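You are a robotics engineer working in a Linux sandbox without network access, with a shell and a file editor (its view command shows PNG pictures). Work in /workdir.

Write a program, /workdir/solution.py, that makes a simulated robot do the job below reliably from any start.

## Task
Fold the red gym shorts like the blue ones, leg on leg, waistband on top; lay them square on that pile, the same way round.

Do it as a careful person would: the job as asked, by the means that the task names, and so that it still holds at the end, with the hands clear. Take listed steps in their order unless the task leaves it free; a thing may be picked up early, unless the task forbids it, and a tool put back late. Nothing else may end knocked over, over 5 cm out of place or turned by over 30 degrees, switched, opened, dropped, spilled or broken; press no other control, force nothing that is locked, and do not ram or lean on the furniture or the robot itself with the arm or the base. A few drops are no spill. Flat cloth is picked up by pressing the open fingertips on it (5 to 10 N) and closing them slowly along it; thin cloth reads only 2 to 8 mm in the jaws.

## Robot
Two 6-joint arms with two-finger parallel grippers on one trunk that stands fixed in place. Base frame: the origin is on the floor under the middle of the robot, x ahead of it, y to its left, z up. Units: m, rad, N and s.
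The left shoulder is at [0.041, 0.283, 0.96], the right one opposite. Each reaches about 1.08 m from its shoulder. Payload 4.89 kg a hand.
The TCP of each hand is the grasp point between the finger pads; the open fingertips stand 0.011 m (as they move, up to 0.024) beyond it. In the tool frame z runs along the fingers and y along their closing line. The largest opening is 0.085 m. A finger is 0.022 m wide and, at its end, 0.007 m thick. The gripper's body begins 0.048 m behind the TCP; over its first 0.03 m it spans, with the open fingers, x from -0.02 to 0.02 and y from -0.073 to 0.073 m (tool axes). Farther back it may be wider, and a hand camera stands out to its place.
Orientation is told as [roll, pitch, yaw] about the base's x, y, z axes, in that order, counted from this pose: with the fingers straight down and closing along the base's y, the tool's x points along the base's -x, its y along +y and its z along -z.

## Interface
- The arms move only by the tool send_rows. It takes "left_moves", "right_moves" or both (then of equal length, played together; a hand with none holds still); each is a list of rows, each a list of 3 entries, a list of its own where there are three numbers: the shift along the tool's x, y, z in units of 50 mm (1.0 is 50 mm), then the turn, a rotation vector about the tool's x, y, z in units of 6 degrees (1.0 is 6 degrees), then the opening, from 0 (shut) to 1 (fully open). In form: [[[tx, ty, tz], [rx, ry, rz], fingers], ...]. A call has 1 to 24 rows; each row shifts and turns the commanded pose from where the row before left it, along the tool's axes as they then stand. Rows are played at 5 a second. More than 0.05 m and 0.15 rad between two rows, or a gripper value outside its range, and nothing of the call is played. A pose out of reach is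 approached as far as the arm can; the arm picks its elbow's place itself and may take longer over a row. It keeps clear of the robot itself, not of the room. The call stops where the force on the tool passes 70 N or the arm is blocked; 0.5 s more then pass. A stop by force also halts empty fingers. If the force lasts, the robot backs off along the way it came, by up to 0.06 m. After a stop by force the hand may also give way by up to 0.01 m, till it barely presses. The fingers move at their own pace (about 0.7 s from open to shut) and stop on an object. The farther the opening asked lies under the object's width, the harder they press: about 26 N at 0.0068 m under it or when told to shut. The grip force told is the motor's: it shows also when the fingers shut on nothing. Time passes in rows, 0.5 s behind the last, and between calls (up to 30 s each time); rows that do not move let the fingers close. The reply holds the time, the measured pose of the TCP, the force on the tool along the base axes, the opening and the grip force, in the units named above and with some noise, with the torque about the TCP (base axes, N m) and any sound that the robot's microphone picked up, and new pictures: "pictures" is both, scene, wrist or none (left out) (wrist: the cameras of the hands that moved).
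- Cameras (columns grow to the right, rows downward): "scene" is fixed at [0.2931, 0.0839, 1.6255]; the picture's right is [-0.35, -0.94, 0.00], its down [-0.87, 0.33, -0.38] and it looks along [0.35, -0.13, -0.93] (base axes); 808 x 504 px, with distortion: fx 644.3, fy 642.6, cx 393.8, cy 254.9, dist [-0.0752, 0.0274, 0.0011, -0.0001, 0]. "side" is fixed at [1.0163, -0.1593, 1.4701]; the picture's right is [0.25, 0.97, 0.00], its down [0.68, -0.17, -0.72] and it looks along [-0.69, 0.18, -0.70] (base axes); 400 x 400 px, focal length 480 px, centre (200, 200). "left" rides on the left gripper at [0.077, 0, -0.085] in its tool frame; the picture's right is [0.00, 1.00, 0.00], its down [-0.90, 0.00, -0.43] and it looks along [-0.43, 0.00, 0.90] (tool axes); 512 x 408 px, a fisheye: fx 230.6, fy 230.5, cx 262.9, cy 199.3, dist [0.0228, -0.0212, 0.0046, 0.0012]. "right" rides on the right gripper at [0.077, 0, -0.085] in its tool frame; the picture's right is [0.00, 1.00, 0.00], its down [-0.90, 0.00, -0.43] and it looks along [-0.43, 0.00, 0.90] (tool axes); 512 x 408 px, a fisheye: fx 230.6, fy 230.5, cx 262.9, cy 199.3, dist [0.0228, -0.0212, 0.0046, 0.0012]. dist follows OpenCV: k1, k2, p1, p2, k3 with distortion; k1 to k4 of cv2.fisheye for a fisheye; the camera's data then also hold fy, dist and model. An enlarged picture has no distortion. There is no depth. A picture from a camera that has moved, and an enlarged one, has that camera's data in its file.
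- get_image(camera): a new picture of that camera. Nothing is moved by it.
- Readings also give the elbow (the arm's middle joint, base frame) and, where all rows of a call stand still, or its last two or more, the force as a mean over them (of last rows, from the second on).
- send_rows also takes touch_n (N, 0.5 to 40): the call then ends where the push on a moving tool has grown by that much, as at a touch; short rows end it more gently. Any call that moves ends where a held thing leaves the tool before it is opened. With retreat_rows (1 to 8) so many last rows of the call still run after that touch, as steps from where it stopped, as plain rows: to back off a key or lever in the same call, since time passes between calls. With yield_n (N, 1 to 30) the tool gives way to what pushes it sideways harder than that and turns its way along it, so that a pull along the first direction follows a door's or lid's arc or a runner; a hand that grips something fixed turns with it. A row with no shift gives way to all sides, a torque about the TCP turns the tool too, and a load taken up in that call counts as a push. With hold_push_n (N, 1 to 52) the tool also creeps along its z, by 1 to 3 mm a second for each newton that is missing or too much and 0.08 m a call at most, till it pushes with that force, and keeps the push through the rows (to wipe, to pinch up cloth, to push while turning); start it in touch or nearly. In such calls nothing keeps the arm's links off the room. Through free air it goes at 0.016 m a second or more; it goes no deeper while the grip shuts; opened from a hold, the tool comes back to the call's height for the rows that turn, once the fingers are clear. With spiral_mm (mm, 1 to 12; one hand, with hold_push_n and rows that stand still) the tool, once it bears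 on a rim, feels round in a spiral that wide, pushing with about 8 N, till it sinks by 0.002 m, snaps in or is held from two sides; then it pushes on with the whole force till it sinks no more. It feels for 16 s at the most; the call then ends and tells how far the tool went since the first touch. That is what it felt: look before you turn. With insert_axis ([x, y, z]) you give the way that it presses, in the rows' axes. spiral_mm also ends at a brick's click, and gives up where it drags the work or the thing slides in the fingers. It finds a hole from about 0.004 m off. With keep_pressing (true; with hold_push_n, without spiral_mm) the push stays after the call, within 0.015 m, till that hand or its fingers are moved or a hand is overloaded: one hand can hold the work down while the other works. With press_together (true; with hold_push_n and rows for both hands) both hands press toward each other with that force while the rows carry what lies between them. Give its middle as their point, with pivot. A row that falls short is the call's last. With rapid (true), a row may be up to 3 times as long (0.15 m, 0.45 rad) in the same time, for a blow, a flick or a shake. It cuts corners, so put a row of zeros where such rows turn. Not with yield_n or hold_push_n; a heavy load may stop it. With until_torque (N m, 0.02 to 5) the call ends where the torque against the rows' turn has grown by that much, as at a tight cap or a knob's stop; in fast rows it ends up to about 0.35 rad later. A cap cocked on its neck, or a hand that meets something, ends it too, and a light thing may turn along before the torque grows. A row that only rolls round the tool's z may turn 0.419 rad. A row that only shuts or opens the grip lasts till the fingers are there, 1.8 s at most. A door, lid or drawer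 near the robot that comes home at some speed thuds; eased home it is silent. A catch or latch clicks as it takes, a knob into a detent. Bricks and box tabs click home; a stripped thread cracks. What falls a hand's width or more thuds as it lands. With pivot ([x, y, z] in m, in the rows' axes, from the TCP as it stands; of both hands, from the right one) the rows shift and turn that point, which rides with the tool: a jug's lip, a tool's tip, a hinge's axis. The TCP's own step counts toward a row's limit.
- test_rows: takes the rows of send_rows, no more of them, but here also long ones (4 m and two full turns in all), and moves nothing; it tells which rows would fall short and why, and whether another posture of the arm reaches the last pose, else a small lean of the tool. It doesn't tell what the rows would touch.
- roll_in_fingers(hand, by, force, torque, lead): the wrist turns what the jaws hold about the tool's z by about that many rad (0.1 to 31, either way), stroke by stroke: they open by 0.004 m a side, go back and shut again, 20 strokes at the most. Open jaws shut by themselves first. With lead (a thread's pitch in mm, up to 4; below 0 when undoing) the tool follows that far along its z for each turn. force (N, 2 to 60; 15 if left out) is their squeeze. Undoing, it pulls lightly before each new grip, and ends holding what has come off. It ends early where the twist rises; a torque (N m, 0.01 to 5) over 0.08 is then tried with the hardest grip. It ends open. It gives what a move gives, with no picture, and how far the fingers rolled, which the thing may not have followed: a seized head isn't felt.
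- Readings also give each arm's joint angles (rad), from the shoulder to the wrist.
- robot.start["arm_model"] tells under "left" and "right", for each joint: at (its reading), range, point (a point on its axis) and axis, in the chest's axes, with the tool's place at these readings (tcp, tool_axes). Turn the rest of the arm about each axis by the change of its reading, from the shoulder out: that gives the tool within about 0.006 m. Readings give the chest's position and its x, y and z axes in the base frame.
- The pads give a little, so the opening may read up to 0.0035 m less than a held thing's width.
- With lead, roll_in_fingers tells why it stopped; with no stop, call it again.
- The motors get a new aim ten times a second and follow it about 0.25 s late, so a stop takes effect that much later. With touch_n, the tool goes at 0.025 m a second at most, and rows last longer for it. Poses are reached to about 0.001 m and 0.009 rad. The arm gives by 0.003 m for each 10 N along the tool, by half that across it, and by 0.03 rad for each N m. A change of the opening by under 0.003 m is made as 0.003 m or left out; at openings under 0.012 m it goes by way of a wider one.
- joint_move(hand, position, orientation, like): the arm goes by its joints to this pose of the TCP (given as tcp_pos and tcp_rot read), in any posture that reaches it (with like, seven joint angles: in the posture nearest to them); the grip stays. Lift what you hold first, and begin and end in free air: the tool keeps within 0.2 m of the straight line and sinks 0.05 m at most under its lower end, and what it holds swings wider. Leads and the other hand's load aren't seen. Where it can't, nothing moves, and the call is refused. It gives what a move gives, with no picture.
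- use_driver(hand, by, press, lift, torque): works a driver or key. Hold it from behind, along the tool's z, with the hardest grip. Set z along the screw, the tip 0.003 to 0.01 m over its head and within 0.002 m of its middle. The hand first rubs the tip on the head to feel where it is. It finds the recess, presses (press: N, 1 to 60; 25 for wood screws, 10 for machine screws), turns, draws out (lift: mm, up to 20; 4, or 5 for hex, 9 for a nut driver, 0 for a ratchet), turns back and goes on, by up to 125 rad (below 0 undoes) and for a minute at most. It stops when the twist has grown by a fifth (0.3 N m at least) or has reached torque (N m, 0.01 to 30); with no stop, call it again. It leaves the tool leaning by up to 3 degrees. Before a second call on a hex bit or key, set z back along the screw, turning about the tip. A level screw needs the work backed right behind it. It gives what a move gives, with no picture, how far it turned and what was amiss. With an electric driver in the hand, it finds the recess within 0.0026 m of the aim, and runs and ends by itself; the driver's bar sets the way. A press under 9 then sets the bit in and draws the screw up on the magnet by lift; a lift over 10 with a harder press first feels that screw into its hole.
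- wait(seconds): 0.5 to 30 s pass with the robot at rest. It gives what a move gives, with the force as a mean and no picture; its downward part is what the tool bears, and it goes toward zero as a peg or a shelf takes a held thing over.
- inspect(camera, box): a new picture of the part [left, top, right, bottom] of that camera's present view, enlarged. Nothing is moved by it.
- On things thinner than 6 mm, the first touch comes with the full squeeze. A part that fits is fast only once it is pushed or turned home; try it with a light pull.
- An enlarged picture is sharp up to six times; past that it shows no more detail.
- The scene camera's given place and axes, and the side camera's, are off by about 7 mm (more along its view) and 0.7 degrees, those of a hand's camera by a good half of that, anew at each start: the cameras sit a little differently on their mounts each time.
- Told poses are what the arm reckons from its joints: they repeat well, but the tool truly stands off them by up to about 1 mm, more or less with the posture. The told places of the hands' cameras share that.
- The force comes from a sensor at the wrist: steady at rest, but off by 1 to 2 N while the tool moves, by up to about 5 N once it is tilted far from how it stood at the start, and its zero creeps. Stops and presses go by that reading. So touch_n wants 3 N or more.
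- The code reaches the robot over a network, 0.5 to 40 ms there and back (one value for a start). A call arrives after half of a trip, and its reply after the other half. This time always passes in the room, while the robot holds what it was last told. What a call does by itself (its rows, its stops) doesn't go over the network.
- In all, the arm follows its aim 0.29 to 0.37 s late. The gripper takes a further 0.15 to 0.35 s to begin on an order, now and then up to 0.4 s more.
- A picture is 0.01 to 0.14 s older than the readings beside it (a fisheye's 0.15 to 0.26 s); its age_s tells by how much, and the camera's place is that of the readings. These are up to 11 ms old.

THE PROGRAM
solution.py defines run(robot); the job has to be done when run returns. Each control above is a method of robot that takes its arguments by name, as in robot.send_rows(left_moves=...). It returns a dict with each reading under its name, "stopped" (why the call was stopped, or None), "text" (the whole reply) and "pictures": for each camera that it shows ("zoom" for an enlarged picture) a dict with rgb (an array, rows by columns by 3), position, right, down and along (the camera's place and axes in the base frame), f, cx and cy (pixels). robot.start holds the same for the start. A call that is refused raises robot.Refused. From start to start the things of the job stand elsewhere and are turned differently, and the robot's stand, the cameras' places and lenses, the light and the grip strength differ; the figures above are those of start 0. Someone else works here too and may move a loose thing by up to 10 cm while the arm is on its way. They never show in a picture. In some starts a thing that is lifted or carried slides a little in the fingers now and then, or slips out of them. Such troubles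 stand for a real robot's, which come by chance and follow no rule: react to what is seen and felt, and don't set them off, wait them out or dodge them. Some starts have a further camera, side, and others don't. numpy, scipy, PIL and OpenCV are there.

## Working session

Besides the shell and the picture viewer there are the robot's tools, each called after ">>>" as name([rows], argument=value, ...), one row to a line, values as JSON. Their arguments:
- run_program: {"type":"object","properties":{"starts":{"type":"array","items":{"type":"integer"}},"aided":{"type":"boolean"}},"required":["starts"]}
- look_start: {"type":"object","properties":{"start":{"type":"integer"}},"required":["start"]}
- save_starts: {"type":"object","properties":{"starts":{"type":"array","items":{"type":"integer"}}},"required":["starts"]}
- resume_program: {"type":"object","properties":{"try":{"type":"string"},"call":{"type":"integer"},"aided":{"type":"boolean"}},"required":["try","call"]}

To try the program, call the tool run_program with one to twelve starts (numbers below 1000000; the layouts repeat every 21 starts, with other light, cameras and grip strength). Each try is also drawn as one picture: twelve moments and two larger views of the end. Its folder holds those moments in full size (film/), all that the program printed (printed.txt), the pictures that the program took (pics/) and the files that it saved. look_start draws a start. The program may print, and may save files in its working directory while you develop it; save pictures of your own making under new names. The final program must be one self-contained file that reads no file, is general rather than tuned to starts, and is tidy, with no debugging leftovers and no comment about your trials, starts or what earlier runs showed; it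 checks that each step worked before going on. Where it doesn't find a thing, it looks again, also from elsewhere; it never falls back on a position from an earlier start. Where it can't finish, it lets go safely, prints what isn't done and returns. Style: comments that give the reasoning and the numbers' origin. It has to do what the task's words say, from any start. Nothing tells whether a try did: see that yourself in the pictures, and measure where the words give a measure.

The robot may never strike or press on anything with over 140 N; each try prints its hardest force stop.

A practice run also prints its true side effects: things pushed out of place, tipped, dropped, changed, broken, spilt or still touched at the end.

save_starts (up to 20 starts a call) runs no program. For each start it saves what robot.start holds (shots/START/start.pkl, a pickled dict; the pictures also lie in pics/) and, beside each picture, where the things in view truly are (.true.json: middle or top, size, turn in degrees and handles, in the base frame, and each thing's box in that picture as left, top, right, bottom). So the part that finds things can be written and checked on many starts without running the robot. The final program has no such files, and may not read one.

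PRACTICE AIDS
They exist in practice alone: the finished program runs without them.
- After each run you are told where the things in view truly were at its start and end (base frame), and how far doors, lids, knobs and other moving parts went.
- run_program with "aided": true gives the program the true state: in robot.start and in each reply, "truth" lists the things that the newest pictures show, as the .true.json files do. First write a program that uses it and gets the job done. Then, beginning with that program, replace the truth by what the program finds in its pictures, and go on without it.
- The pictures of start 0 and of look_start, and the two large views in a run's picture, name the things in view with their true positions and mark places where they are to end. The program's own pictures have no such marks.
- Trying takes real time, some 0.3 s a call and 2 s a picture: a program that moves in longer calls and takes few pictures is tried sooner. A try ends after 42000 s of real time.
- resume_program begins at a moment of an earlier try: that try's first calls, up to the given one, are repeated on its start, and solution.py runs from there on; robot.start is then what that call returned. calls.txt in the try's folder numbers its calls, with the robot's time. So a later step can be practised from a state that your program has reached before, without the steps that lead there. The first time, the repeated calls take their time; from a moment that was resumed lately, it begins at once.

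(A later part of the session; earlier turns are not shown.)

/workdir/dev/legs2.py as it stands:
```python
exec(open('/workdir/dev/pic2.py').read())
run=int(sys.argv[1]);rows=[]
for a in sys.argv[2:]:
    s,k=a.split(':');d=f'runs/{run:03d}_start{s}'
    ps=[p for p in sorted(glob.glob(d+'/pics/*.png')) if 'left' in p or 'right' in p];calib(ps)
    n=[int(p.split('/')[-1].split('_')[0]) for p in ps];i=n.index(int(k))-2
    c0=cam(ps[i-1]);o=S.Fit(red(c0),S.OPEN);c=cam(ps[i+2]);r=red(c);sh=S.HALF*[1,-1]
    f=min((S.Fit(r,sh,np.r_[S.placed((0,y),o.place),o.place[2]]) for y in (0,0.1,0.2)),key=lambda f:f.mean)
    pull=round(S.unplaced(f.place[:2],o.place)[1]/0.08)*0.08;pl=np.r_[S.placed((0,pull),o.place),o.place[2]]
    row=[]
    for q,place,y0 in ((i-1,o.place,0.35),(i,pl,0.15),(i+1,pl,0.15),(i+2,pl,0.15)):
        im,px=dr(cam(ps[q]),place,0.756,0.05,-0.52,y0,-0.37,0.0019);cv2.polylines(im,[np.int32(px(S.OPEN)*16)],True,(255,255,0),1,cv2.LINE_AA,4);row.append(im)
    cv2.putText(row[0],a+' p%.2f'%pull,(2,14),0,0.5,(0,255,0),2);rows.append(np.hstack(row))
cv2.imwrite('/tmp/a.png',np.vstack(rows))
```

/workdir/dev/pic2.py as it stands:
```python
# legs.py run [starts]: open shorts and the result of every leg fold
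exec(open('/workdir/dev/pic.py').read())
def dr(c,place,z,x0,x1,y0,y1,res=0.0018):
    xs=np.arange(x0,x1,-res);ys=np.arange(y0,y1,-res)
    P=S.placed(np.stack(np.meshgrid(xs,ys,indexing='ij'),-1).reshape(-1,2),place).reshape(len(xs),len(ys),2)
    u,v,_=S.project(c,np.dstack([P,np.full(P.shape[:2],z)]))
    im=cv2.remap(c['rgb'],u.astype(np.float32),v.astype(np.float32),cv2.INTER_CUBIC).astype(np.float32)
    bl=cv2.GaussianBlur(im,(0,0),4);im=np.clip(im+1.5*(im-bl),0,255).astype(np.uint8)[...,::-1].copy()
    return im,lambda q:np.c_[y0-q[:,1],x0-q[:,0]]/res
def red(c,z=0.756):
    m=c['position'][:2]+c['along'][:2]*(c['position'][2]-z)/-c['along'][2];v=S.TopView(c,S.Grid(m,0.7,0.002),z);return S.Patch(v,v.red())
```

View /tmp/b.png

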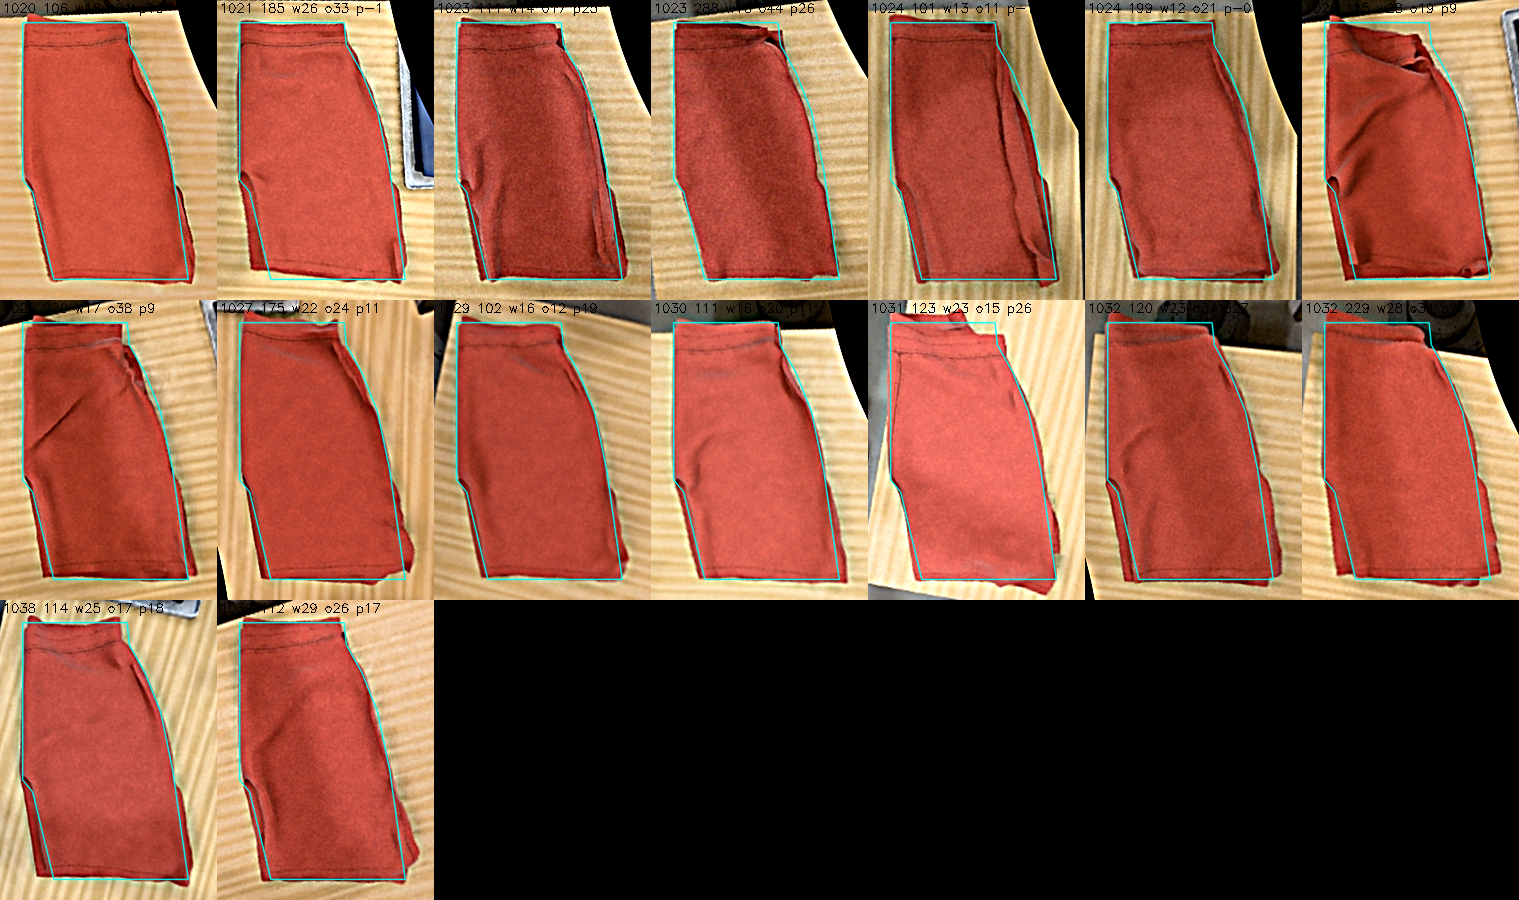

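View /tmp/a.png

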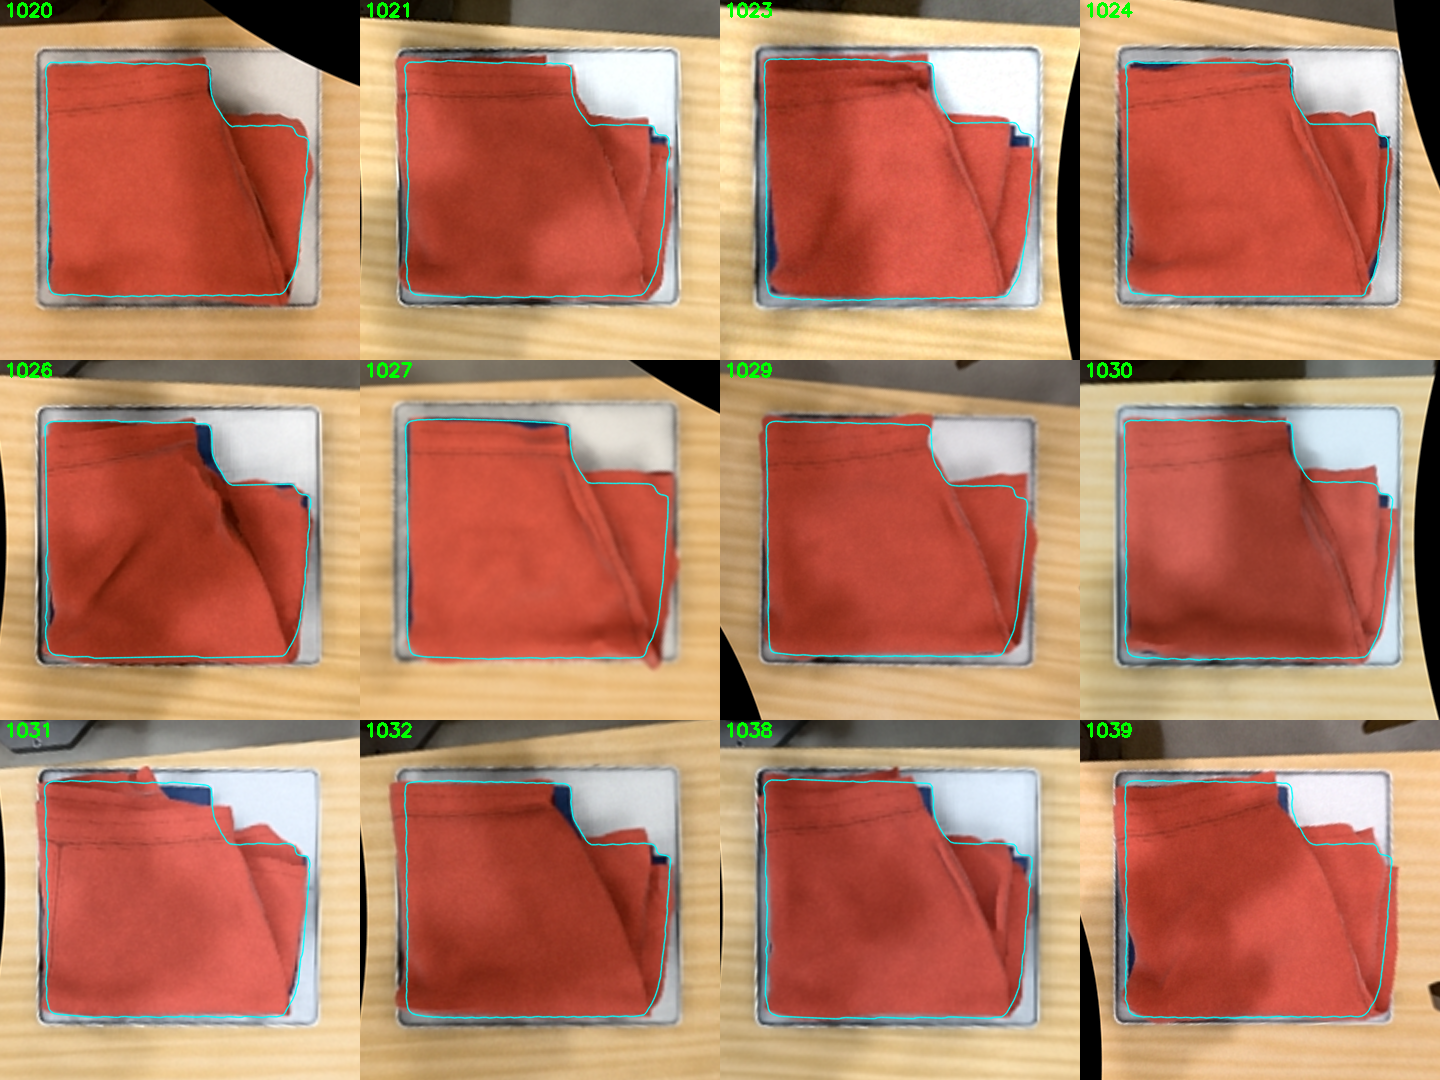

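```bash
cd /workdir; python3 dev/legs2.py 24 1031:123 1026:115 1026:230 1024:101 1032:229; grep -h "^lower" runs/024_*/log.txt; grep -A1 "fold_legs>carry\|fold_legs>take" runs/024_start1031/log.txt | cut -c1-260
```

```text
lower [ 0.532 -0.213  3.341] [0.    0.001] -0.013 367
lower [0.45  0.189 3.139] [ 0.002 -0.004] 0.003 400
lower [ 0.521 -0.227  3.316] [ 0.    -0.003] -0.011 332
lower [ 0.5   -0.228  3.167] [-0.007 -0.033] -0.002 272
lower [ 0.651 -0.191  4.579] [-0.002  0.003] -0.013 499
lower [ 0.65  -0.185  4.589] [-0.004 -0.011] -0.002 438
lower [0.512 0.147 3.061] [ 0.003 -0.004] -0.006 270
lower [0.525 0.163 2.914] [-0.001 -0.009] 0.008 207
lower [0.848 0.187 0.676] [-0.006  0.003] -0.001 299
lower [ 0.393 -0.005  2.643] [0.    0.007] -0.005 355
lower [ 0.533 -0.229  3.396] [ 0.008 -0.002] -0.006 337
lower [0.46  0.427 1.981] [0. 0.] 0.008 240
lower [ 0.518 -0.261  3.321] [ 0.008 -0.007] 0.011 353
lower [ 0.505 -0.26   3.327] [ 0.003 -0.009] -0.0 343
lower [0.516 0.52  1.871] [ 0.002 -0.001] -0.005 335
lower [0.444 0.131 2.79 ] [ 0.    -0.002] 0.005 360
#86 t=226.2 w=2422 do>step>go_on_from_open>fold_legs>take>pinch>travel>play n=10 {'rapid': True} l[0.55, 0.422, 0.916] F[0.0, -0.8, 0.2] M[0.13, 0.0, 0.01] w0.0405 r[0.601, 0.088, 0.915] F[0.1, -0.3, 0.2] M[0.03, 0.04, 0.0] w0.0405 
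    TRUE [[1.152, 0.272, 0.761], [0.623, 0.039, 0.762], [0.534, 0.5, 0.761], [0.85, 0.637, 0.762]] [0.699, 0.583, 0.752] 0.92 0.781
#87 t=229.0 w=2442 do>step>go_on_from_open>fold_legs>take>pinch>play n=6  l[0.551, 0.422, 0.782] F[-0.9, -0.5, 0.6] M[0.07, -0.13, 0.02] w0.0405 r[0.6, 0.089, 0.783] F[0.0, -0.4, 0.4] M[0.04, 0.01, 0.01] w0.0405 
    TRUE [[1.152, 0.272, 0.761], [0.623, 0.039, 0.762], [0.534, 0.5, 0.761], [0.85, 0.637, 0.762]] [0.699, 0.583, 0.752] 0.92 0.78
#88 t=231.5 w=2484 do>step>go_on_from_open>fold_legs>take>pinch>grip n=5 {'hold_push_n': 7} l[0.551, 0.422, 0.778] F[-1.0, -0.8, 5.4] M[0.1, -0.17, 0.04] w0.0032 r[0.6, 0.09, 0.779] F[-2.5, -1.5, 10.3] M[0.01, 0.07, 0.0] w0.0019 
    TRUE [[1.151, 0.272, 0.761], [0.614, 0.04, 0.762], [0.524, 0.495, 0.76], [0.847, 0.636, 0.761]] [0.691, 0.578, 0.753] 0.92 0.778
#89 t=236.6 w=2546 do>step>go_on_from_open>fold_legs>carry>play n=22  l[0.51, 0.405, 0.954] F[-0.3, -1.4, 0.2] M[0.14, -0.05, -0.01] w0.0032 r[0.641, 0.106, 1.038] F[-0.8, 0.1, -1.2] M[0.04, -0.05, -0.02] w0.0019 
    TRUE [[0.868, 0.192, 0.764], [0.638, 0.058, 0.999], [0.461, 0.462, 0.922], [0.559, 0.539, 0.761]] [0.437, 0.491, 0.767] 0.48 1.022
--
#92 t=240.0 w=2608 do>step>go_on_from_open>fold_legs>carry>play n=13  l[0.682, 0.448, 0.794] F[0.2, -2.6, 0.2] M[0.31, 0.05, -0.08] w0.0032 r[0.86, 0.163, 0.798] F[-0.5, -1.1, 0.4] M[0.18, 0.14, 0.03] w0.0019 
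    TRUE [[0.886, 0.193, 0.762], [0.896, 0.121, 0.769], [0.62, 0.476, 0.808], [0.561, 0.537, 0.761]] [0.496, 0.49, 0.779] 0.48 0.808Traceback (most recent call last):
  File "/workdir/dev/legs2.py", line 6, in <module>
    n=[int(p.split('/')[-1].split('_')[0]) for p in ps];i=n.index(int(k))-2
                                                          ~~~~~~~^^^^^^^^
ValueError: 115 is not in list
```

View /tmp/a.png

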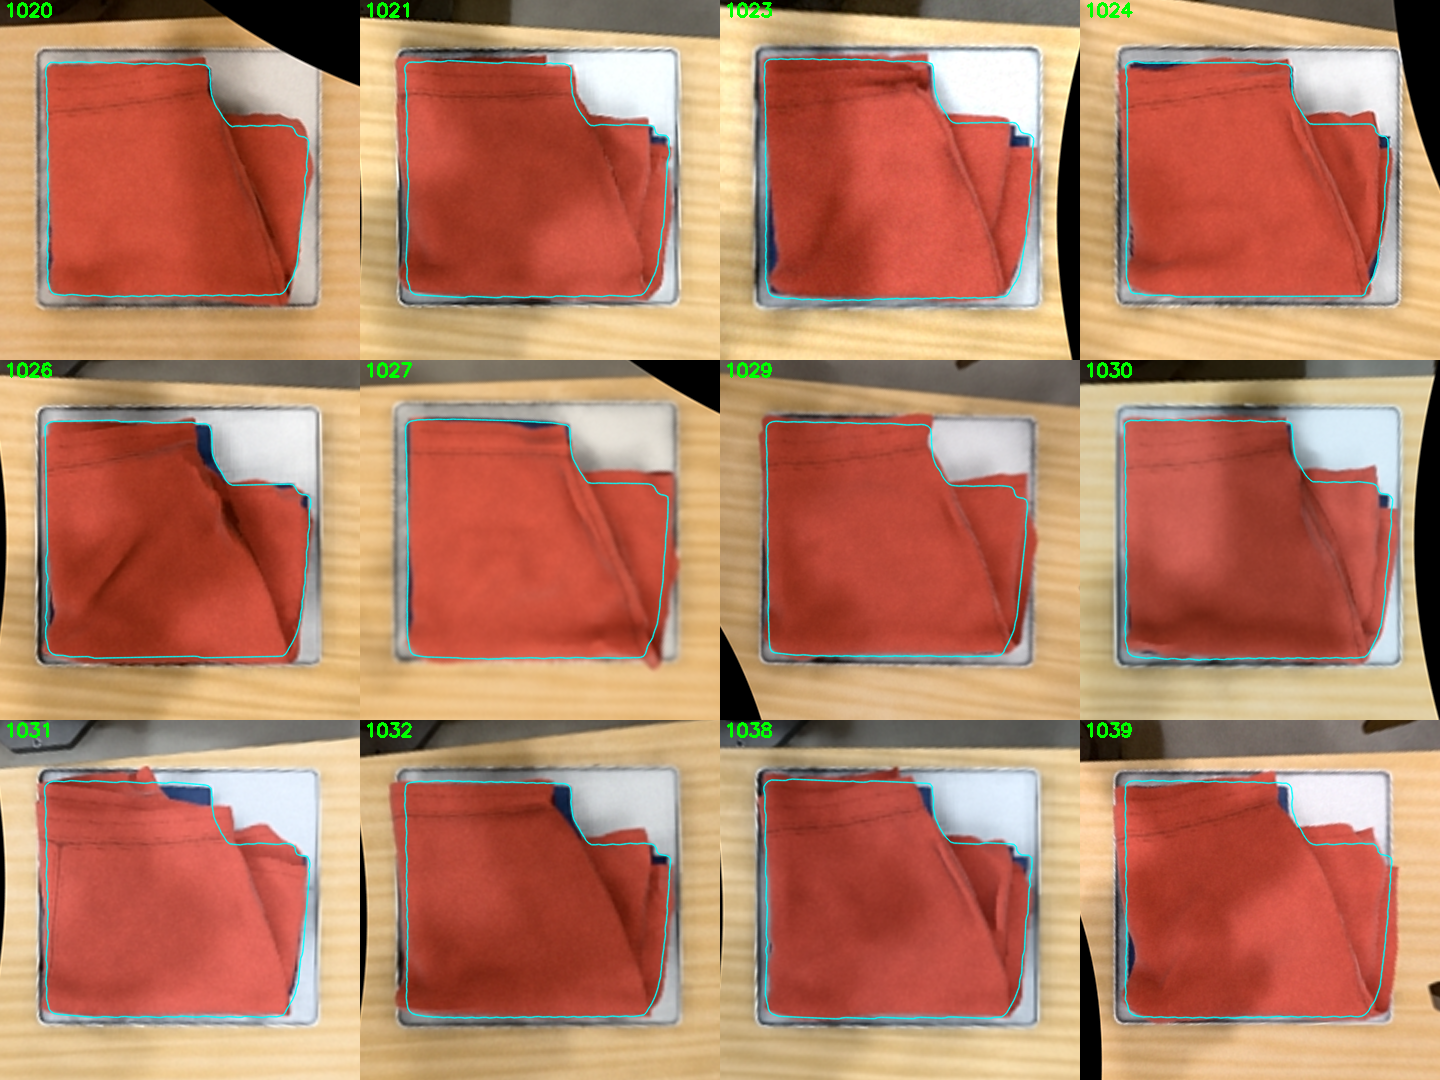

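```bash
cd /workdir && ls && wc -l src/*.py && cat src/c_open.py
```

```text
build.sh
buildr.sh
dev
final.sh
final_v1.py
pics
runs
shots
solution.py
src
src_v1
src_v2
src_v3
src_v4
src_v5
start0
   12 src/0_head.py
  445 src/a_base.py
   74 src/b2_pattern.py
  384 src/b_bench.py
  621 src/c_open.py
   10 src/d_run.py
 1546 total


# ---------------------------------------------------------------- where to work

HANG = 0.72  # the longest way through the cloth, corner to corner
DRAG = 0.03  # cloth is laid down this far short of its place and drawn on, which pulls it straight
# Lowered plumb, cloth buckles and tucks its lower edge in. So it is swung out first, as one spreads a
# tablecloth: the back stroke takes 0.4 s, near half the hanging shorts' period, and they land slanting.
SWING, SWING_SPEED, SWING_END = 0.27, 0.65, -0.41
UPSIDE_DOWN = np.array([(0, 0.3), (0, -0.3), (-0.43, -0.2), (-0.43, 0.2)])  # the shorts as laid by their hems
# The side seam bulges. Held at these two points, only 12 mm of it lie beyond the line between the hands.
SEAM_GRIPS = np.array([(-0.085, 0.217), (-0.41, 0.29)])
CROSS_GRIPS = np.array([(-FLAP, 0.02), (-FLAP, HIP - 0.02)])  # the ends of the cross fold
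PULLS = (0.0, 0.08, 0.16, 0.24)  # how far the shorts may be drawn aside by that seam before it is folded over
SLIDE_GRIPS = np.array([(-0.11, 0.11), (-0.36, 0.16)])  # the middles of the halved shorts' upper and lower part


class Planner:
    """Chooses places on the table where the cloth has room and both hands can do the next steps."""

    def __init__(self, bench):
        self.bench = bench

    def places(self, step, turns):
        points = self.bench.map.points()[::step, ::step].reshape(-1, 2)
        near = np.minimum(*(self.bench.spare(hand, points) for hand in HANDS)) > -0.3
        points = points[near & (self.bench.on_table(points) > 0.01)]
        return np.c_[np.repeat(points, turns, 0), np.tile(np.arange(turns) * 2 * np.pi / turns, len(points))]

    def grip_costs(self, places, stops, roughly=False):
        """The cost of taking two points of the cloth through stops of (points, height, slant): with
        the left hand at the first point, and with the right hand there."""
        costs = np.zeros((2, len(places)))
        for points, height, slant in stops:
            one, other = placed(points[0], places), placed(points[1], places)
            room = np.array([self.bench.duet(*pair, height, slant, roughly) for pair in ((one, other), (other, one))])
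            costs += lack(room, 0.06) + 10 * lack(room, 0.01)
        return costs

    def lying_cost(self, shape, places, pushed=None):
        room = self.bench.room(placed(np.vstack([shape, resampled(shape, 0.1)]), places), pushed).min(1)
        return lack(room, 0.07) + 10 * lack(room, 0.025)

    @staticmethod
    def best(places, cost):
        """The place of least cost; a rough cost first sorts out the hopeless ones."""
        places = places[np.argsort(cost(places, True))[:1500]]
        costs = cost(places, False)
        return places[np.argmin(costs)], costs.min()

    def trail(self, holder, taker, length):
        """Where one hand draws the hanging cloth out (from the origin along x), for the taker to reach its tail."""
        bench, places = self.bench, self.places(3, 36)
        tail, end = places[:, :2], placed((length, 0), places)
        cost = lack(bench.room(placed([(0, 0), (0.15, 0), (0.3, 0)], places)), 0.2).sum(1)
        cost += lack(bench.room(end), 0.18 if taker == holder else 0.1)
        cost += 20 * (lack(bench.spare(holder, tail, HANG, 1.0), 0.03) + lack(bench.spare(holder, end, 0.3), 0.03))
        cost += 5 * lack(bench.spare(taker, placed([(0, 0), (0.15, 0)], places)), 0.13).sum(1)
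        cost += 0.001 * norm(tail - bench.body.pose(holder)[:2])
        cost += sum(lack(SIDE[holder] * point[:, 1], -0.15) for point in (tail, end))  # clear of the resting arm
        if taker != holder:
            cost += 0.1 * lack(SIDE[holder] * np.sin(places[:, 2]), 0.5)
        return places[np.argmin(cost)]

    def spread(self, span, shape, later, pushed=None):
        """Where two hands that far apart lay the cloth down (moving along x, up to the origin), the
        sign of y on which the left hand is, and the cost."""
        ends = np.array([(0, span / 2), (0, -span / 2)])
        stops = [(ends + [SWING_END, 0], LENGTH + 0.05, 0.9), (ends - [0.15, 0], 0.12, 0.7), (ends, 0, 0.55)]

        def cost(places, roughly):
            landing = self.bench.off_tray(placed([(-LENGTH - 0.08, y) for y in (-0.25, 0, 0.25)], places), pushed)
            return (self.lying_cost(shape, places, pushed) + lack(landing.min(1), 0.0)
                    + self.grip_costs(places, stops, roughly).min(0) + later(places, roughly))

        place, least = self.best(self.places(3, 48), cost)
        print("spread plan", place.round(3), round(least, 4), "room", self.bench.room(placed(shape, place), pushed).min().round(3))  # DEV
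        return place, (1, -1)[np.argmin(self.grip_costs(place[None], stops))], least

    def by_corners(self, pushed=None):
        def later(places, roughly):
            return self.grip_costs(places, [([(-0.38, WAIST), (-0.38, -WAIST)], 0, 0.0)], roughly).min(0)

        return self.spread(0.58, UPSIDE_DOWN, later, pushed)

    def by_waist(self, pushed=None):
        def later(places, roughly):
            askew = np.abs(wrap(places[:, 2] - self.bench.pile[2]))
            return self.fold_costs(places, pushed, roughly).min((0, 1)) + 0.1 * lack(2.0, askew)

        return self.spread(2 * WAIST - 0.03, OPEN, later, pushed)

    def fold_costs(self, places, pushed=None, roughly=False):
        """The cost of folding the shorts leg on leg at these places, for each of PULLS and either
        order of the hands."""
        mirror, lay_at, costs = [1, self.bench.side], self.tray_for_laying(0.0), []
        seam = SEAM_GRIPS * mirror * [1, -1]
        first = self.grip_costs(places, [(seam, 0, 0.45)], roughly)
        for pull in PULLS:
            pulled = np.c_[placed((0, -pull * self.bench.side), places), places[:, 2]]
            stops = [(seam, 0, 0.65), (seam * [1, 0], 0.25, 0.8), ((SEAM_GRIPS - [0, 0.04]) * mirror, 0, 0.5)]
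            # What is amiss for the last step costs no more than sliding the halved shorts does.
            last = np.minimum(self.cross_cost(pulled, lay_at, lay_at, roughly), 0.003)
            lying = self.lying_cost(HALF * mirror, pulled, pushed)
            costs.append(first + self.grip_costs(pulled, stops, roughly) + 0.3 * lying + last + 0.01 * pull)
        return np.array(costs)

    @cached_property
    def tray_stops(self):
        """How far the tray may be pushed either way: on the table, and with a hand still able to get behind it."""
        bench, stops = self.bench, [0.0]
        for pushed in np.outer(np.arange(2, 50, 2) / 100, (1, -1)).ravel():
            home, there = bench.tray_middle(0.0), bench.tray_middle(pushed)
            corners = placed([(x, np.sign(pushed) * TRAY[1]) for x in (-0.11, 0.11)], np.r_[there, bench.pile[2]])
            if bench.on_table(corners).min() > 0 and bench.can_push(home, there) and bench.can_push(there, home):
                stops.append(pushed)
        return np.array(stops)

    def tray_aside(self, cloth):
        """Where the tray stands while the shorts are opened: where it is, unless that cramps the work."""
        bench, later = self.bench, self.bench.tray_middle(self.tray_for_laying(0.0) + 0.001)
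        stops = [at for at in self.tray_stops
                 if at == 0 or (abs(at) < 0.33 and bench.can_push(bench.tray_middle(at), later))]
        far = max(stops, key=lambda pushed: bench.off_tray(cloth.middle, pushed))
        costs = {at: self.by_waist(at)[2] + 0.5 * self.by_corners(at)[2] + 0.002 * (at != 0) + 0.005 * abs(at)
                 for at in {0.0, far / 2, far}}
        return min(costs, key=costs.get)

    def cross_hands(self):
        """The hands for the cross fold's ends at the crotch and at the side seam, as the pile lies."""
        crotch, seam = placed(CROSS_GRIPS * [1, self.bench.side], self.bench.pile)
        return HANDS if abs(skew_of({"left": crotch, "right": seam}) - angle_of(crotch)) < np.pi / 2 else HANDS[::-1]

    def tray_for_laying(self, wish, slant=0.7):
        """The tray's stop nearest to the wish at which both hands reach over the pile."""
        bench, stops = self.bench, self.tray_stops
        piles = bench.pile + np.outer(stops - bench.pushed, np.r_[left_of(along(bench.pile[2])), 0])
        cost = 0.001 * np.abs(stops - wish)
        for hand, grip in zip(self.cross_hands(), CROSS_GRIPS * [1, bench.side]):
            for back, *pose in ((0.02, 0.05, slant), (FLAP + DRAG, FLAP + 0.07, 1.0)):
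                cost += lack(bench.spare(hand, placed(grip + [back, 0], piles), *pose), 0.005)
        return stops[np.argmin(cost)]

    def cross_cost(self, places, pushed, lay_at, roughly):
        """The cost of taking the halved shorts up at these places, the tray being pushed on to lay_at first."""
        mirror = [1, self.bench.side]
        grips = self.grip_costs(places, [(CROSS_GRIPS * mirror, 0, 0.3)], roughly)[HANDS.index(self.cross_hands()[0])]
        return grips + np.maximum(*(self.lying_cost(HALF * mirror, places, stop) for stop in (pushed, lay_at)))

    def way_is_free(self, cloth, pushed, nudge=0.01):
        """Whether the tray can go there without more than nudging the shorts; if they lie on it, they go along."""
        bench = self.bench
        gaps = [bench.off_tray(cloth.outline, stop).min() for stop in np.linspace(bench.pushed, pushed, 10)]
        return bench.off_tray(cloth.middle) < 0 or min(gaps) >= min(gaps[0], -nudge)

    def for_laying(self, cloth, now):
        """Where to slide the halved shorts (None: they can stay) and where to push the tray."""
        bench, grips, plans = self.bench, SLIDE_GRIPS * [1, self.bench.side], []
        easy, strained = self.tray_for_laying(0.0), self.tray_for_laying(0.0, 0.95)
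        stops = {strained: 0.1 * abs(easy - strained), easy: 0.0, self.tray_for_laying(bench.pushed): 0.0}
        for lay_at in stops:
            def cost(places, roughly):
                slide = sum(self.grip_costs(at, [(grips, 0, 0.6)], roughly) for at in (now[None], places)).min(0)
                way = norm(placed(grips, places) - placed(grips, now)).mean(1)
                return self.cross_cost(places, bench.pushed, lay_at, roughly) + slide + 0.005 + 0.02 * way

            if self.way_is_free(cloth, lay_at):
                plans.append((None, self.cross_cost(now[None], bench.pushed, lay_at, False)[0], lay_at))
            plans.append((*self.best(self.places(3, 48), cost), lay_at))
        print("lay plans", [(p if p is None else p.round(2), float(round(c, 4)), float(a)) for p, c, a in plans])  # DEV
        place, _, lay_at = min(plans, key=lambda plan: plan[1] + stops[plan[2]] + 0.003 * (plan[2] != 0))
        return place, lay_at


# ---------------------------------------------------------------- the job

PATIENCE = 1500  # seconds after which the shorts are not shaken out anew
ROUND = 400  # seconds from a heap to the pile, with some steps done twice


class Job:
    """Opens the shorts out, folds them leg on leg, then folds them across in the air and lays them
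    on the pile. Each step is chosen from what the last one left on the table."""

    def __init__(self, robot):
        self.bench = Bench(robot)
        self.body, self.planner = self.bench.body, Planner(self.bench)
        self.cloth = None  # the red patch as last seen
        self.state = "heap"  # or what the last step made of it: "spread", "open", "halved", "done"
        self.place = None  # where that step left it
        self.aside = 0.0  # how far the tray is to be pushed while the shorts are opened
        self.setbacks = 0  # in a row
        self.count = Counter()  # how often a step has been done

    def do(self):
        heap = self.bench.survey()
        for hand in HANDS:
            self.bench.calibrate(hand, heap.middle)
        self.bench.look_at_pile()
        self.aside = self.planner.tray_aside(self.look(heap.outline))
        while self.state != "done":
            if self.body.reading["t"] > PATIENCE + ROUND * (self.state != "heap"):
                raise Failed("the shorts would not come out neatly folded")
            try:
                print("STEP", self.state, self.body.reading["t"])  # DEV
                self.step()
                self.setbacks = 0
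            except Setback as setback:
                print(f"Going back a step: {setback}.")
                self.setbacks += 1
                if self.setbacks > 1:
                    self.state = "heap"
                if not self.holders():
                    self.look(self.cloth.outline, 0.15)

    def step(self):
        if self.holders() or self.state == "heap":
            return self.shake_out()
        if self.state == "halved":
            return self.lay_on_pile()
        fit = Fit(self.cloth, OPEN)
        print("seen", fit.place.round(3), np.round([fit.cover, fit.mean, fit.worst], 3))  # DEV
        if fit.mean < 0.02:  # open shorts differ from their cut by 4 to 12 mm on average, doubled ones by 30 or more
            return self.go_on_from_open(fit)
        # Spread by two corners they cover over half their area; less means that a leg is twisted.
        if self.state != "spread" or fit.cover < 0.52:
            return self.shake_out()
        waist = trailing_waist(self.cloth, self.place)
        if waist is not None:
            return self.spread_by_waist(waist)
        self.count["tail"] += 1
        return self.spread_by_tail() if self.count["tail"] % 4 else self.shake_out()

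    def go_on_from_open(self, fit):
        """Fold the shorts if they lie smooth. Else hang them again: by the legs if the waist is turned
        in (its corners are rounded by 0.02 m anyway), and by the waist for any other flaw. A small flaw
        that outlasts this is put up with."""
        within = 0.033 + 0.005 * max(self.count["waist"] - 1, 0)
        turned_in = -self.cloth.inside(fit.at(np.linspace((0, -WAIST), (0, WAIST), 9))).min()
        print("waist", turned_in.round(3))  # DEV
        if turned_in > within:
            return self.spread_by_corners(*(fit.corner((-LENGTH, y * HEM), (-1, y)) for y in (1, -1)))
        if self.state != "open" or fit.worst > within:
            return self.spread_by_waist([fit.corner((0, y * WAIST), (1, 0.7 * y)) for y in (-1, 1)])
        return self.fold_legs(fit)

    def holders(self):
        return [hand for hand in HANDS if self.body.holds(hand)]

    def look(self, points, margin=0.05, height=0.004):
        self.cloth = self.bench.find(TopView.red, points, margin, height)
        return self.cloth

    # ---- holding and carrying

    def take(self, tries, turn=None, **manner):
        """Pinch the cloth. Each try is an opening and, for each hand, a point and a closing angle;
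        only hands that have missed so far make the next try."""
< truncated lines 283-407 >
...ove({hand: [raised(way[-1], HOVER - HANG)]})
        bench.let_go([hand])
        self.look(spot, 0.35)

    def shake_out(self):
        """Whatever point the shorts hang from, a corner hangs lowest. Taking the lowest point twice
        gives two far corners, between which the shorts fall open."""
        if len(self.holders()) == 2 or self.setbacks > 1:
            self.put_down()
        if self.holders():
            hand = self.holders()[0]
            self.bench.let_go([OTHER[hand]])
        else:
            cramped = abs(self.bench.pushed - self.aside) > 0.03
            if cramped and self.setbacks < 2 and self.planner.way_is_free(self.cloth, self.aside):
                self.move_tray(self.aside)
            hand = self.bench.nearest_hand(self.cloth.middle)
            corners = self.loose_corners(hand)
            self.take(self.corner_tries({hand: corners[self.setbacks % len(corners)]}))
            self.trail(hand, hand)
        self.trail(hand, OTHER[hand])
        self.spread(*self.planner.by_corners()[:2], 0.66, UPSIDE_DOWN)
        self.state = "spread"

    def spread_by_corners(self, one, other):
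        hands, room = self.bench.share(one, other)
        if room < -0.01:
            return self.shake_out()
        place, side, _ = self.planner.by_corners()
        corners = dict(zip(hands, (one, other)))
        self.take(self.corner_tries(corners), self.wrist_turns(corners, self.abreast(place, side, 0.58, 0)))
        self.spread(place, side, 0.66, UPSIDE_DOWN)
        self.state = "spread"

    def spread_by_tail(self):
        """Shorts that were held by a waist corner and a hem corner trail the other hem corner, nearer
        to the waist. That one and the farther held corner are the two hems, below which the waist hangs free."""
        outline = self.cloth.outline
        own = unplaced(outline, self.place)
        tail = outline[np.argmin(own[:, 0])]
        held = [outline[np.argmax(own @ (0.5, side))] for side in (1, -1)]
        self.spread_by_corners(tail, max(held, key=lambda corner: norm(corner - tail)))

    def spread_by_waist(self, ends):
        hands, room = self.bench.share(*ends)
        if room < -0.01:
            return self.shake_out()
        place, side, _ = self.planner.by_waist()
        corners, band = dict(zip(hands, ends)), unit(ends[1] - ends[0])
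        down = left_of(band)  # the outline runs anticlockwise
        # Closing across the band pleats it lengthwise, which springs open again and leaves the corners square.
        tries = [(opening, {hand: (end + inset * way * band + (opening / 2 + 0.005) * down, angle_of(down))
                            for hand, end, way in zip(hands, ends, (1, -1))})
                 for opening, inset in ((0.036, 0.015), (0.05, 0.022), (0.06, 0.035))]
        self.take(tries, self.wrist_turns(corners, self.abreast(place, side, 2 * WAIST, 0)))
        self.spread(place, side, 2 * WAIST, OPEN)
        self.state = "open"
        self.count["waist"] += 1

    # ---- folding

    def fold_legs(self, fit):
        """Carry one side seam over onto the other. The hands rise and sink as far as they go across,
        so the cloth hangs plumb from them; at the top they look where the lower leg now lies."""
        bench, mirror = self.bench, np.array([1, self.bench.side])
        over, up = fit.way((0, bench.side)), fit.way((1, 0))
        edges = [fit.edge(grip * mirror * [1, -1], (0, -bench.side)) for grip in SEAM_GRIPS]
        costs = self.planner.fold_costs(fit.place[None])[..., 0]
        pull, hands = PULLS[np.argmin(costs) // 2], (HANDS, HANDS[::-1])[np.argmin(costs) % 2]
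        # Shut in one row, with one finger outside the seam, the jaws gather a pleat thin enough to spring open.
        self.take([(PINCH_OPENING, {hand: (edge + inset * over, angle_of(over)) for hand, edge in zip(hands, edges)})
                   for inset in (0.012, 0.022)], pace=PINCH_OPENING)
        place, poses = fit.place - np.r_[pull * over, 0], np.array([self.body.pose(hand) for hand in hands])
        grips = unplaced(poses[:, :2], fit.place)
        lead = 0.18 * bench.side * (pull > 0)  # drawn along, the legs splay by about that angle; so the hem goes ahead
        starts, tops, widths = placed(grips, place + [0, 0, lead]), placed(grips * [1, 0], place), np.abs(grips[:, 1])

        def stop(points, heights, slant=0.0, turn=0.0):
            return {hand: pose_at(point, bench.top + height, pose[3] + turn, -slant * along(angle_of(over) + turn))
                    for hand, point, height, pose in zip(hands, points, np.broadcast_to(heights, 2), poses)}

        drawn = [stop(poses[:, :2] - 0.01 * over, 0.02), stop(starts, 0.035, turn=lead)] if pull else []
        self.carry(*drawn, stop((starts + tops) / 2, 0.62 * widths), stop(tops, widths - 0.015), speed=0.2, settle=1)
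        ends = self.lower_seam(fit, place, hands) - 0.02 * over  # the edge in the jaws falls forward when it is let go
        turn = wrap(angle_of(ends[1] - ends[0]) - angle_of(grips[1] - grips[0]) - place[2])
        ends = placed(grips - grips[0], np.r_[ends[0], place[2] + turn])
        for slant in (0.7, 0.45, 0.2, 0.0):  # the fingers end up pointing back along the cloth, if the other arm allows
            stops = [stop((tops + ends) / 2, 0.52 * widths, 0.8 * slant, turn / 2), stop(ends, 0.025, slant, turn)]
            if not bench.clash({hand: [stop[hand] for stop in stops] for hand in HANDS}):
                break
        print("fold", hands, pull, slant, starts.round(2).tolist(), (unplaced(ends, place) * mirror - SEAM_GRIPS + [0, 0.02]).round(3).tolist())  # DEV
        self.carry(*stops, speed=0.2)
        bench.let_go(HANDS)
        half = Fit(self.look(placed(HALF * mirror, place), 0.07, 0.008), HALF * mirror, place + [0, 0, turn])
        print("seen half", half.place.round(3), np.round([half.cover, half.mean, half.worst, half.creased()], 3))  # DEV
        self.count["legs"] += 1
        if half.worst > 0.025 + 0.005 * self.count["legs"]:
            raise Setback("the legs do not lie on each other")
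        if half.creased() > 0.03 + 0.015 * self.count["legs"]:  # the upper leg's edge alone makes up to 0.03
            raise Setback("the upper leg does not lie smooth")
        self.state, self.place = "halved", half.place

    def lower_seam(self, fit, place, hands):
        """The spots of the lower leg's seam that match those in the hands. That half of the shorts is
        expected at this place, but may have shifted and turned."""
        bench, mirror = self.bench, np.array([1, self.bench.side])
        grid = Grid(placed((-LENGTH / 2, bench.side * HIP), place), 0.35, 0.002)
        views = [TopView(bench.picture(hand), grid, bench.top + 0.004) for hand in hands]
        rim = np.vstack([view.red_rim() for view in views])
        rim = rim[bench.side * unplaced(rim, place)[:, 1] > 0.14]  # farther in, the hanging half may be in front
        if len(rim) > 100:
            place = least_squares(lambda at: self.cloth.inside(fit.at(unplaced(rim, at))), place,
                                  loss="soft_l1", f_scale=0.003, x_scale=(1, 1, 4)).x

        def overhang(views, place, point, outward):
            found = (view.overhang(placed(point, place), placed(outward, place * [0, 0, 1])) for view in views)
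            return next((far for far in found if far is not None and abs(far) < 0.04), 0.0)

        grips, band = SEAM_GRIPS * mirror, np.array([0, WAIST - 0.05]) * mirror
        across = [overhang(views[::order], place, grip, (0, bench.side)) for order, grip in zip((1, -1), grips)]
        up = overhang(views, place, band, (1, 0)) - overhang([self.cloth.view], fit.place, band * [1, -1], (1, 0))
        print("lower", place.round(3), np.round(across, 3), round(up, 3), len(rim))  # DEV
        return placed(grips + np.c_[(up, up), across] * mirror, place)

    def slide(self, start, end):
        """Slide the halved shorts over the table as they lie: the fingertips grip cloth better than the table does."""
        shape, grips = HALF * [1, self.bench.side], SLIDE_GRIPS * [1, self.bench.side]
        end = np.r_[end[:2], start[2] + wrap(end[2] - start[2])]
        places = np.linspace(start, end, 6)
        hands = (HANDS, HANDS[::-1])[np.argmin(self.planner.grip_costs(places, [(grips, 0, 0.6)]).sum(1))]
        paths = {}
        for hand, grip in zip(hands, grips):
            yaw = self.body.wound(hand, placed(grip, places[3]), places[3, 2], np.pi) - places[3, 2]
            paths[hand] = [pose_at(placed(grip, place), self.bench.top, yaw + place[2]) for place in places]
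        self.state = "heap"
        if not self.bench.rub(paths, 5):
            raise Setback("the halved shorts could not be slid")
        half = Fit(self.look(placed(shape, end), height=0.008), shape, end)
        print("slid", half.place.round(3), np.round([half.cover, half.mean, half.worst], 3))  # DEV
        if half.worst > 0.035 + 0.005 * self.count["legs"]:
            raise Setback("sliding has rumpled the halved shorts")
        self.state, self.place = "halved", half.place

    def move_tray(self, pushed):
        """Push the tray, and see by what lies on it how far it went."""
        bench = self.bench
        covered = bench.off_tray(self.cloth.middle) < 0
        if not covered:
            bench.look_at_pile()
        pile, before, cloth = bench.pile, bench.pushed, self.cloth
        bench.push_tray(pushed)
        if covered:
            self.look(cloth.outline + (bench.pile - pile)[:2], height=ON_PILE)
            bench.pile = pile + np.r_[self.cloth.middle - cloth.middle, 0]
        else:
            bench.look_at_pile()
            self.look(cloth.outline)
        bench.pushed = before + unplaced(bench.pile[:2], pile)[1]

    def bring_together(self):
        """Get both the halved shorts and the pile within reach of both hands."""
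        for nudge in (0.01, 0.018, 0.03):  # a slide may fall short, and a small table may have no better place
            place, lay_at = self.planner.for_laying(self.cloth, self.place)
            if place is not None:
                self.slide(self.place, place)
            if abs(lay_at - self.bench.pushed) < 0.022:
                return self.bench.look_at_pile()
            if self.planner.way_is_free(self.cloth, lay_at, nudge):
                return self.move_tray(lay_at)
        raise Setback("the shorts lie in the tray's way")

    def lay_on_pile(self):
        """Lift the halved shorts by both ends of the cross fold, so that they fold by their own weight,
        and lay them on the pile with the legs leading: those end underneath, the waistband on top."""
        bench, mirror = self.bench, np.array([1, self.bench.side])
        self.bring_together()
        half = Fit(self.cloth, HALF * mirror, self.place)
        x = unplaced(half.edge((0, bench.side * WAIST / 2), (1, 0)), half.place)[0] - FLAP
        outward, up = half.way((0, bench.side)), half.way((1, 0))
        # Hanging legs draw inward a little; a fold that runs 9 mm askew swings them out again.
        crotch = half.edge((x + 0.03, 0), (0, -bench.side)) - 0.021 * up
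        seam = half.edge((x, bench.side * HIP), (0, bench.side))
        hands = self.planner.cross_hands()
        # The lower leg's pleat lies inside the upper one's, so it takes a wide pinch to get it between the pads.
        tries = [(opening, {hand: (edge + inset * way * outward, half.place[2])
                            for hand, edge, way in zip(hands, (crotch, seam), (1, -1))})
                 for opening, inset in ((0.07, 0.025), (FULL_OPENING, 0.035))]
        place = np.r_[placed((0.001 - FLAP, bench.side * HIP / 2), bench.pile), bench.pile[2] + np.pi]
        side = bench.side * SIDE[hands[0]]
        turn = self.wrist_turns(dict(zip(hands, (crotch, seam))), self.abreast(place, side, HIP, 0))
        self.take(tries, turn, force=10, layers=4)
        span = self.span() + 0.004
        self.hang(self.abreast(place, side, span, -FLAP - DRAG), PILE_HEIGHT + FLAP + 0.02)
        # The hands go forward as far as they sink, and tip the pleat in their jaws forward, the way it is to fall.
        way = ((0.06 - FLAP, FLAP - 0.09, 0.0), (-0.07, 0.04, 0.4), (-0.03, 0.022, 0.6))
        self.carry(*(self.over(self.abreast(place, side, span, x), PILE_HEIGHT + height, -slant * along(place[2]))
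                     for x, height, slant in way), speed=0.2)
        bench.let_go(HANDS)
        self.count["pile"] += 1
        self.check_pile(0.009 / self.count["pile"])  # a margin for the measure's own error, less with each new try
        self.state = "done"

    def check_pile(self, margin):
        """Make sure that the red shorts' edges and size are within 0.025 m of the pile's, that nothing
        sticks out by 0.015 m, that no corner is missing, and that the pile is still under them."""
        bench, mirror = self.bench, np.array([1, self.bench.side])
        cloth = self.look(placed(FOLDED * mirror, bench.pile), height=ON_PILE)
        own = unplaced(cloth.outline, bench.pile) * mirror
        # The blue shorts measure 0.317 by 0.278 m, which is 6 mm more all round than their outline shows.
        beyond = np.r_[FOLDED.min(0) - own.min(0), own.max(0) - FOLDED.max(0)] - 0.006
        larger = beyond[:2] + beyond[2:]
        fit = Fit(cloth, FOLDED * mirror, bench.pile)
        print("RES beyond fold,crotch,waist,seam", (beyond + 0.006).round(3), "turn", round(fit.place[2] - bench.pile[2], 3), np.round([fit.cover, fit.mean, fit.worst, fit.creased()], 3), self.pile_shows())  # DEV
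        off = max(-beyond.min(), np.abs(larger).max(), fit.worst - 0.017)  # soft corners are rounded by that much
        if off > 0.025 - margin or beyond.max() > 0.015 - margin / 3 or self.pile_shows():
            raise Setback("the shorts do not lie square on the pile")
        print(f"The shorts lie folded on the pile, each edge within {1000 * np.abs(beyond).max():.0f} mm of the pile's.")

    def pile_shows(self):
        """Whether blue is seen more than 0.025 m beside the red shorts."""
        beside = (self.cloth.depth < -0.025) & (self.cloth.depth > -0.1)
        return (self.cloth.view.blue() & beside).sum() * self.cloth.grid.cell ** 2 > 0.001

    def tidy_up(self):
        """Leave the hands empty and clear, and the tray where it stood."""
        bench = self.bench
        for _ in range(3):
            try:
                self.put_down()
                if abs(bench.pushed) > 0.015:
                    self.move_tray(0.0)
            except (Setback, Failed) as trouble:
                print(f"While tidying up: {trouble}.")
        if abs(bench.pushed) > 0.04:
            print("Not done: the tray is not back where it stood.")
        if self.state == "done" and self.pile_shows():
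            print("Not done: the shorts have shifted on the pile.")
        self.body.opening.update(dict.fromkeys(HANDS, FULL_OPENING))
        bench.travel({hand: bench.rest(hand) for hand in HANDS})
```

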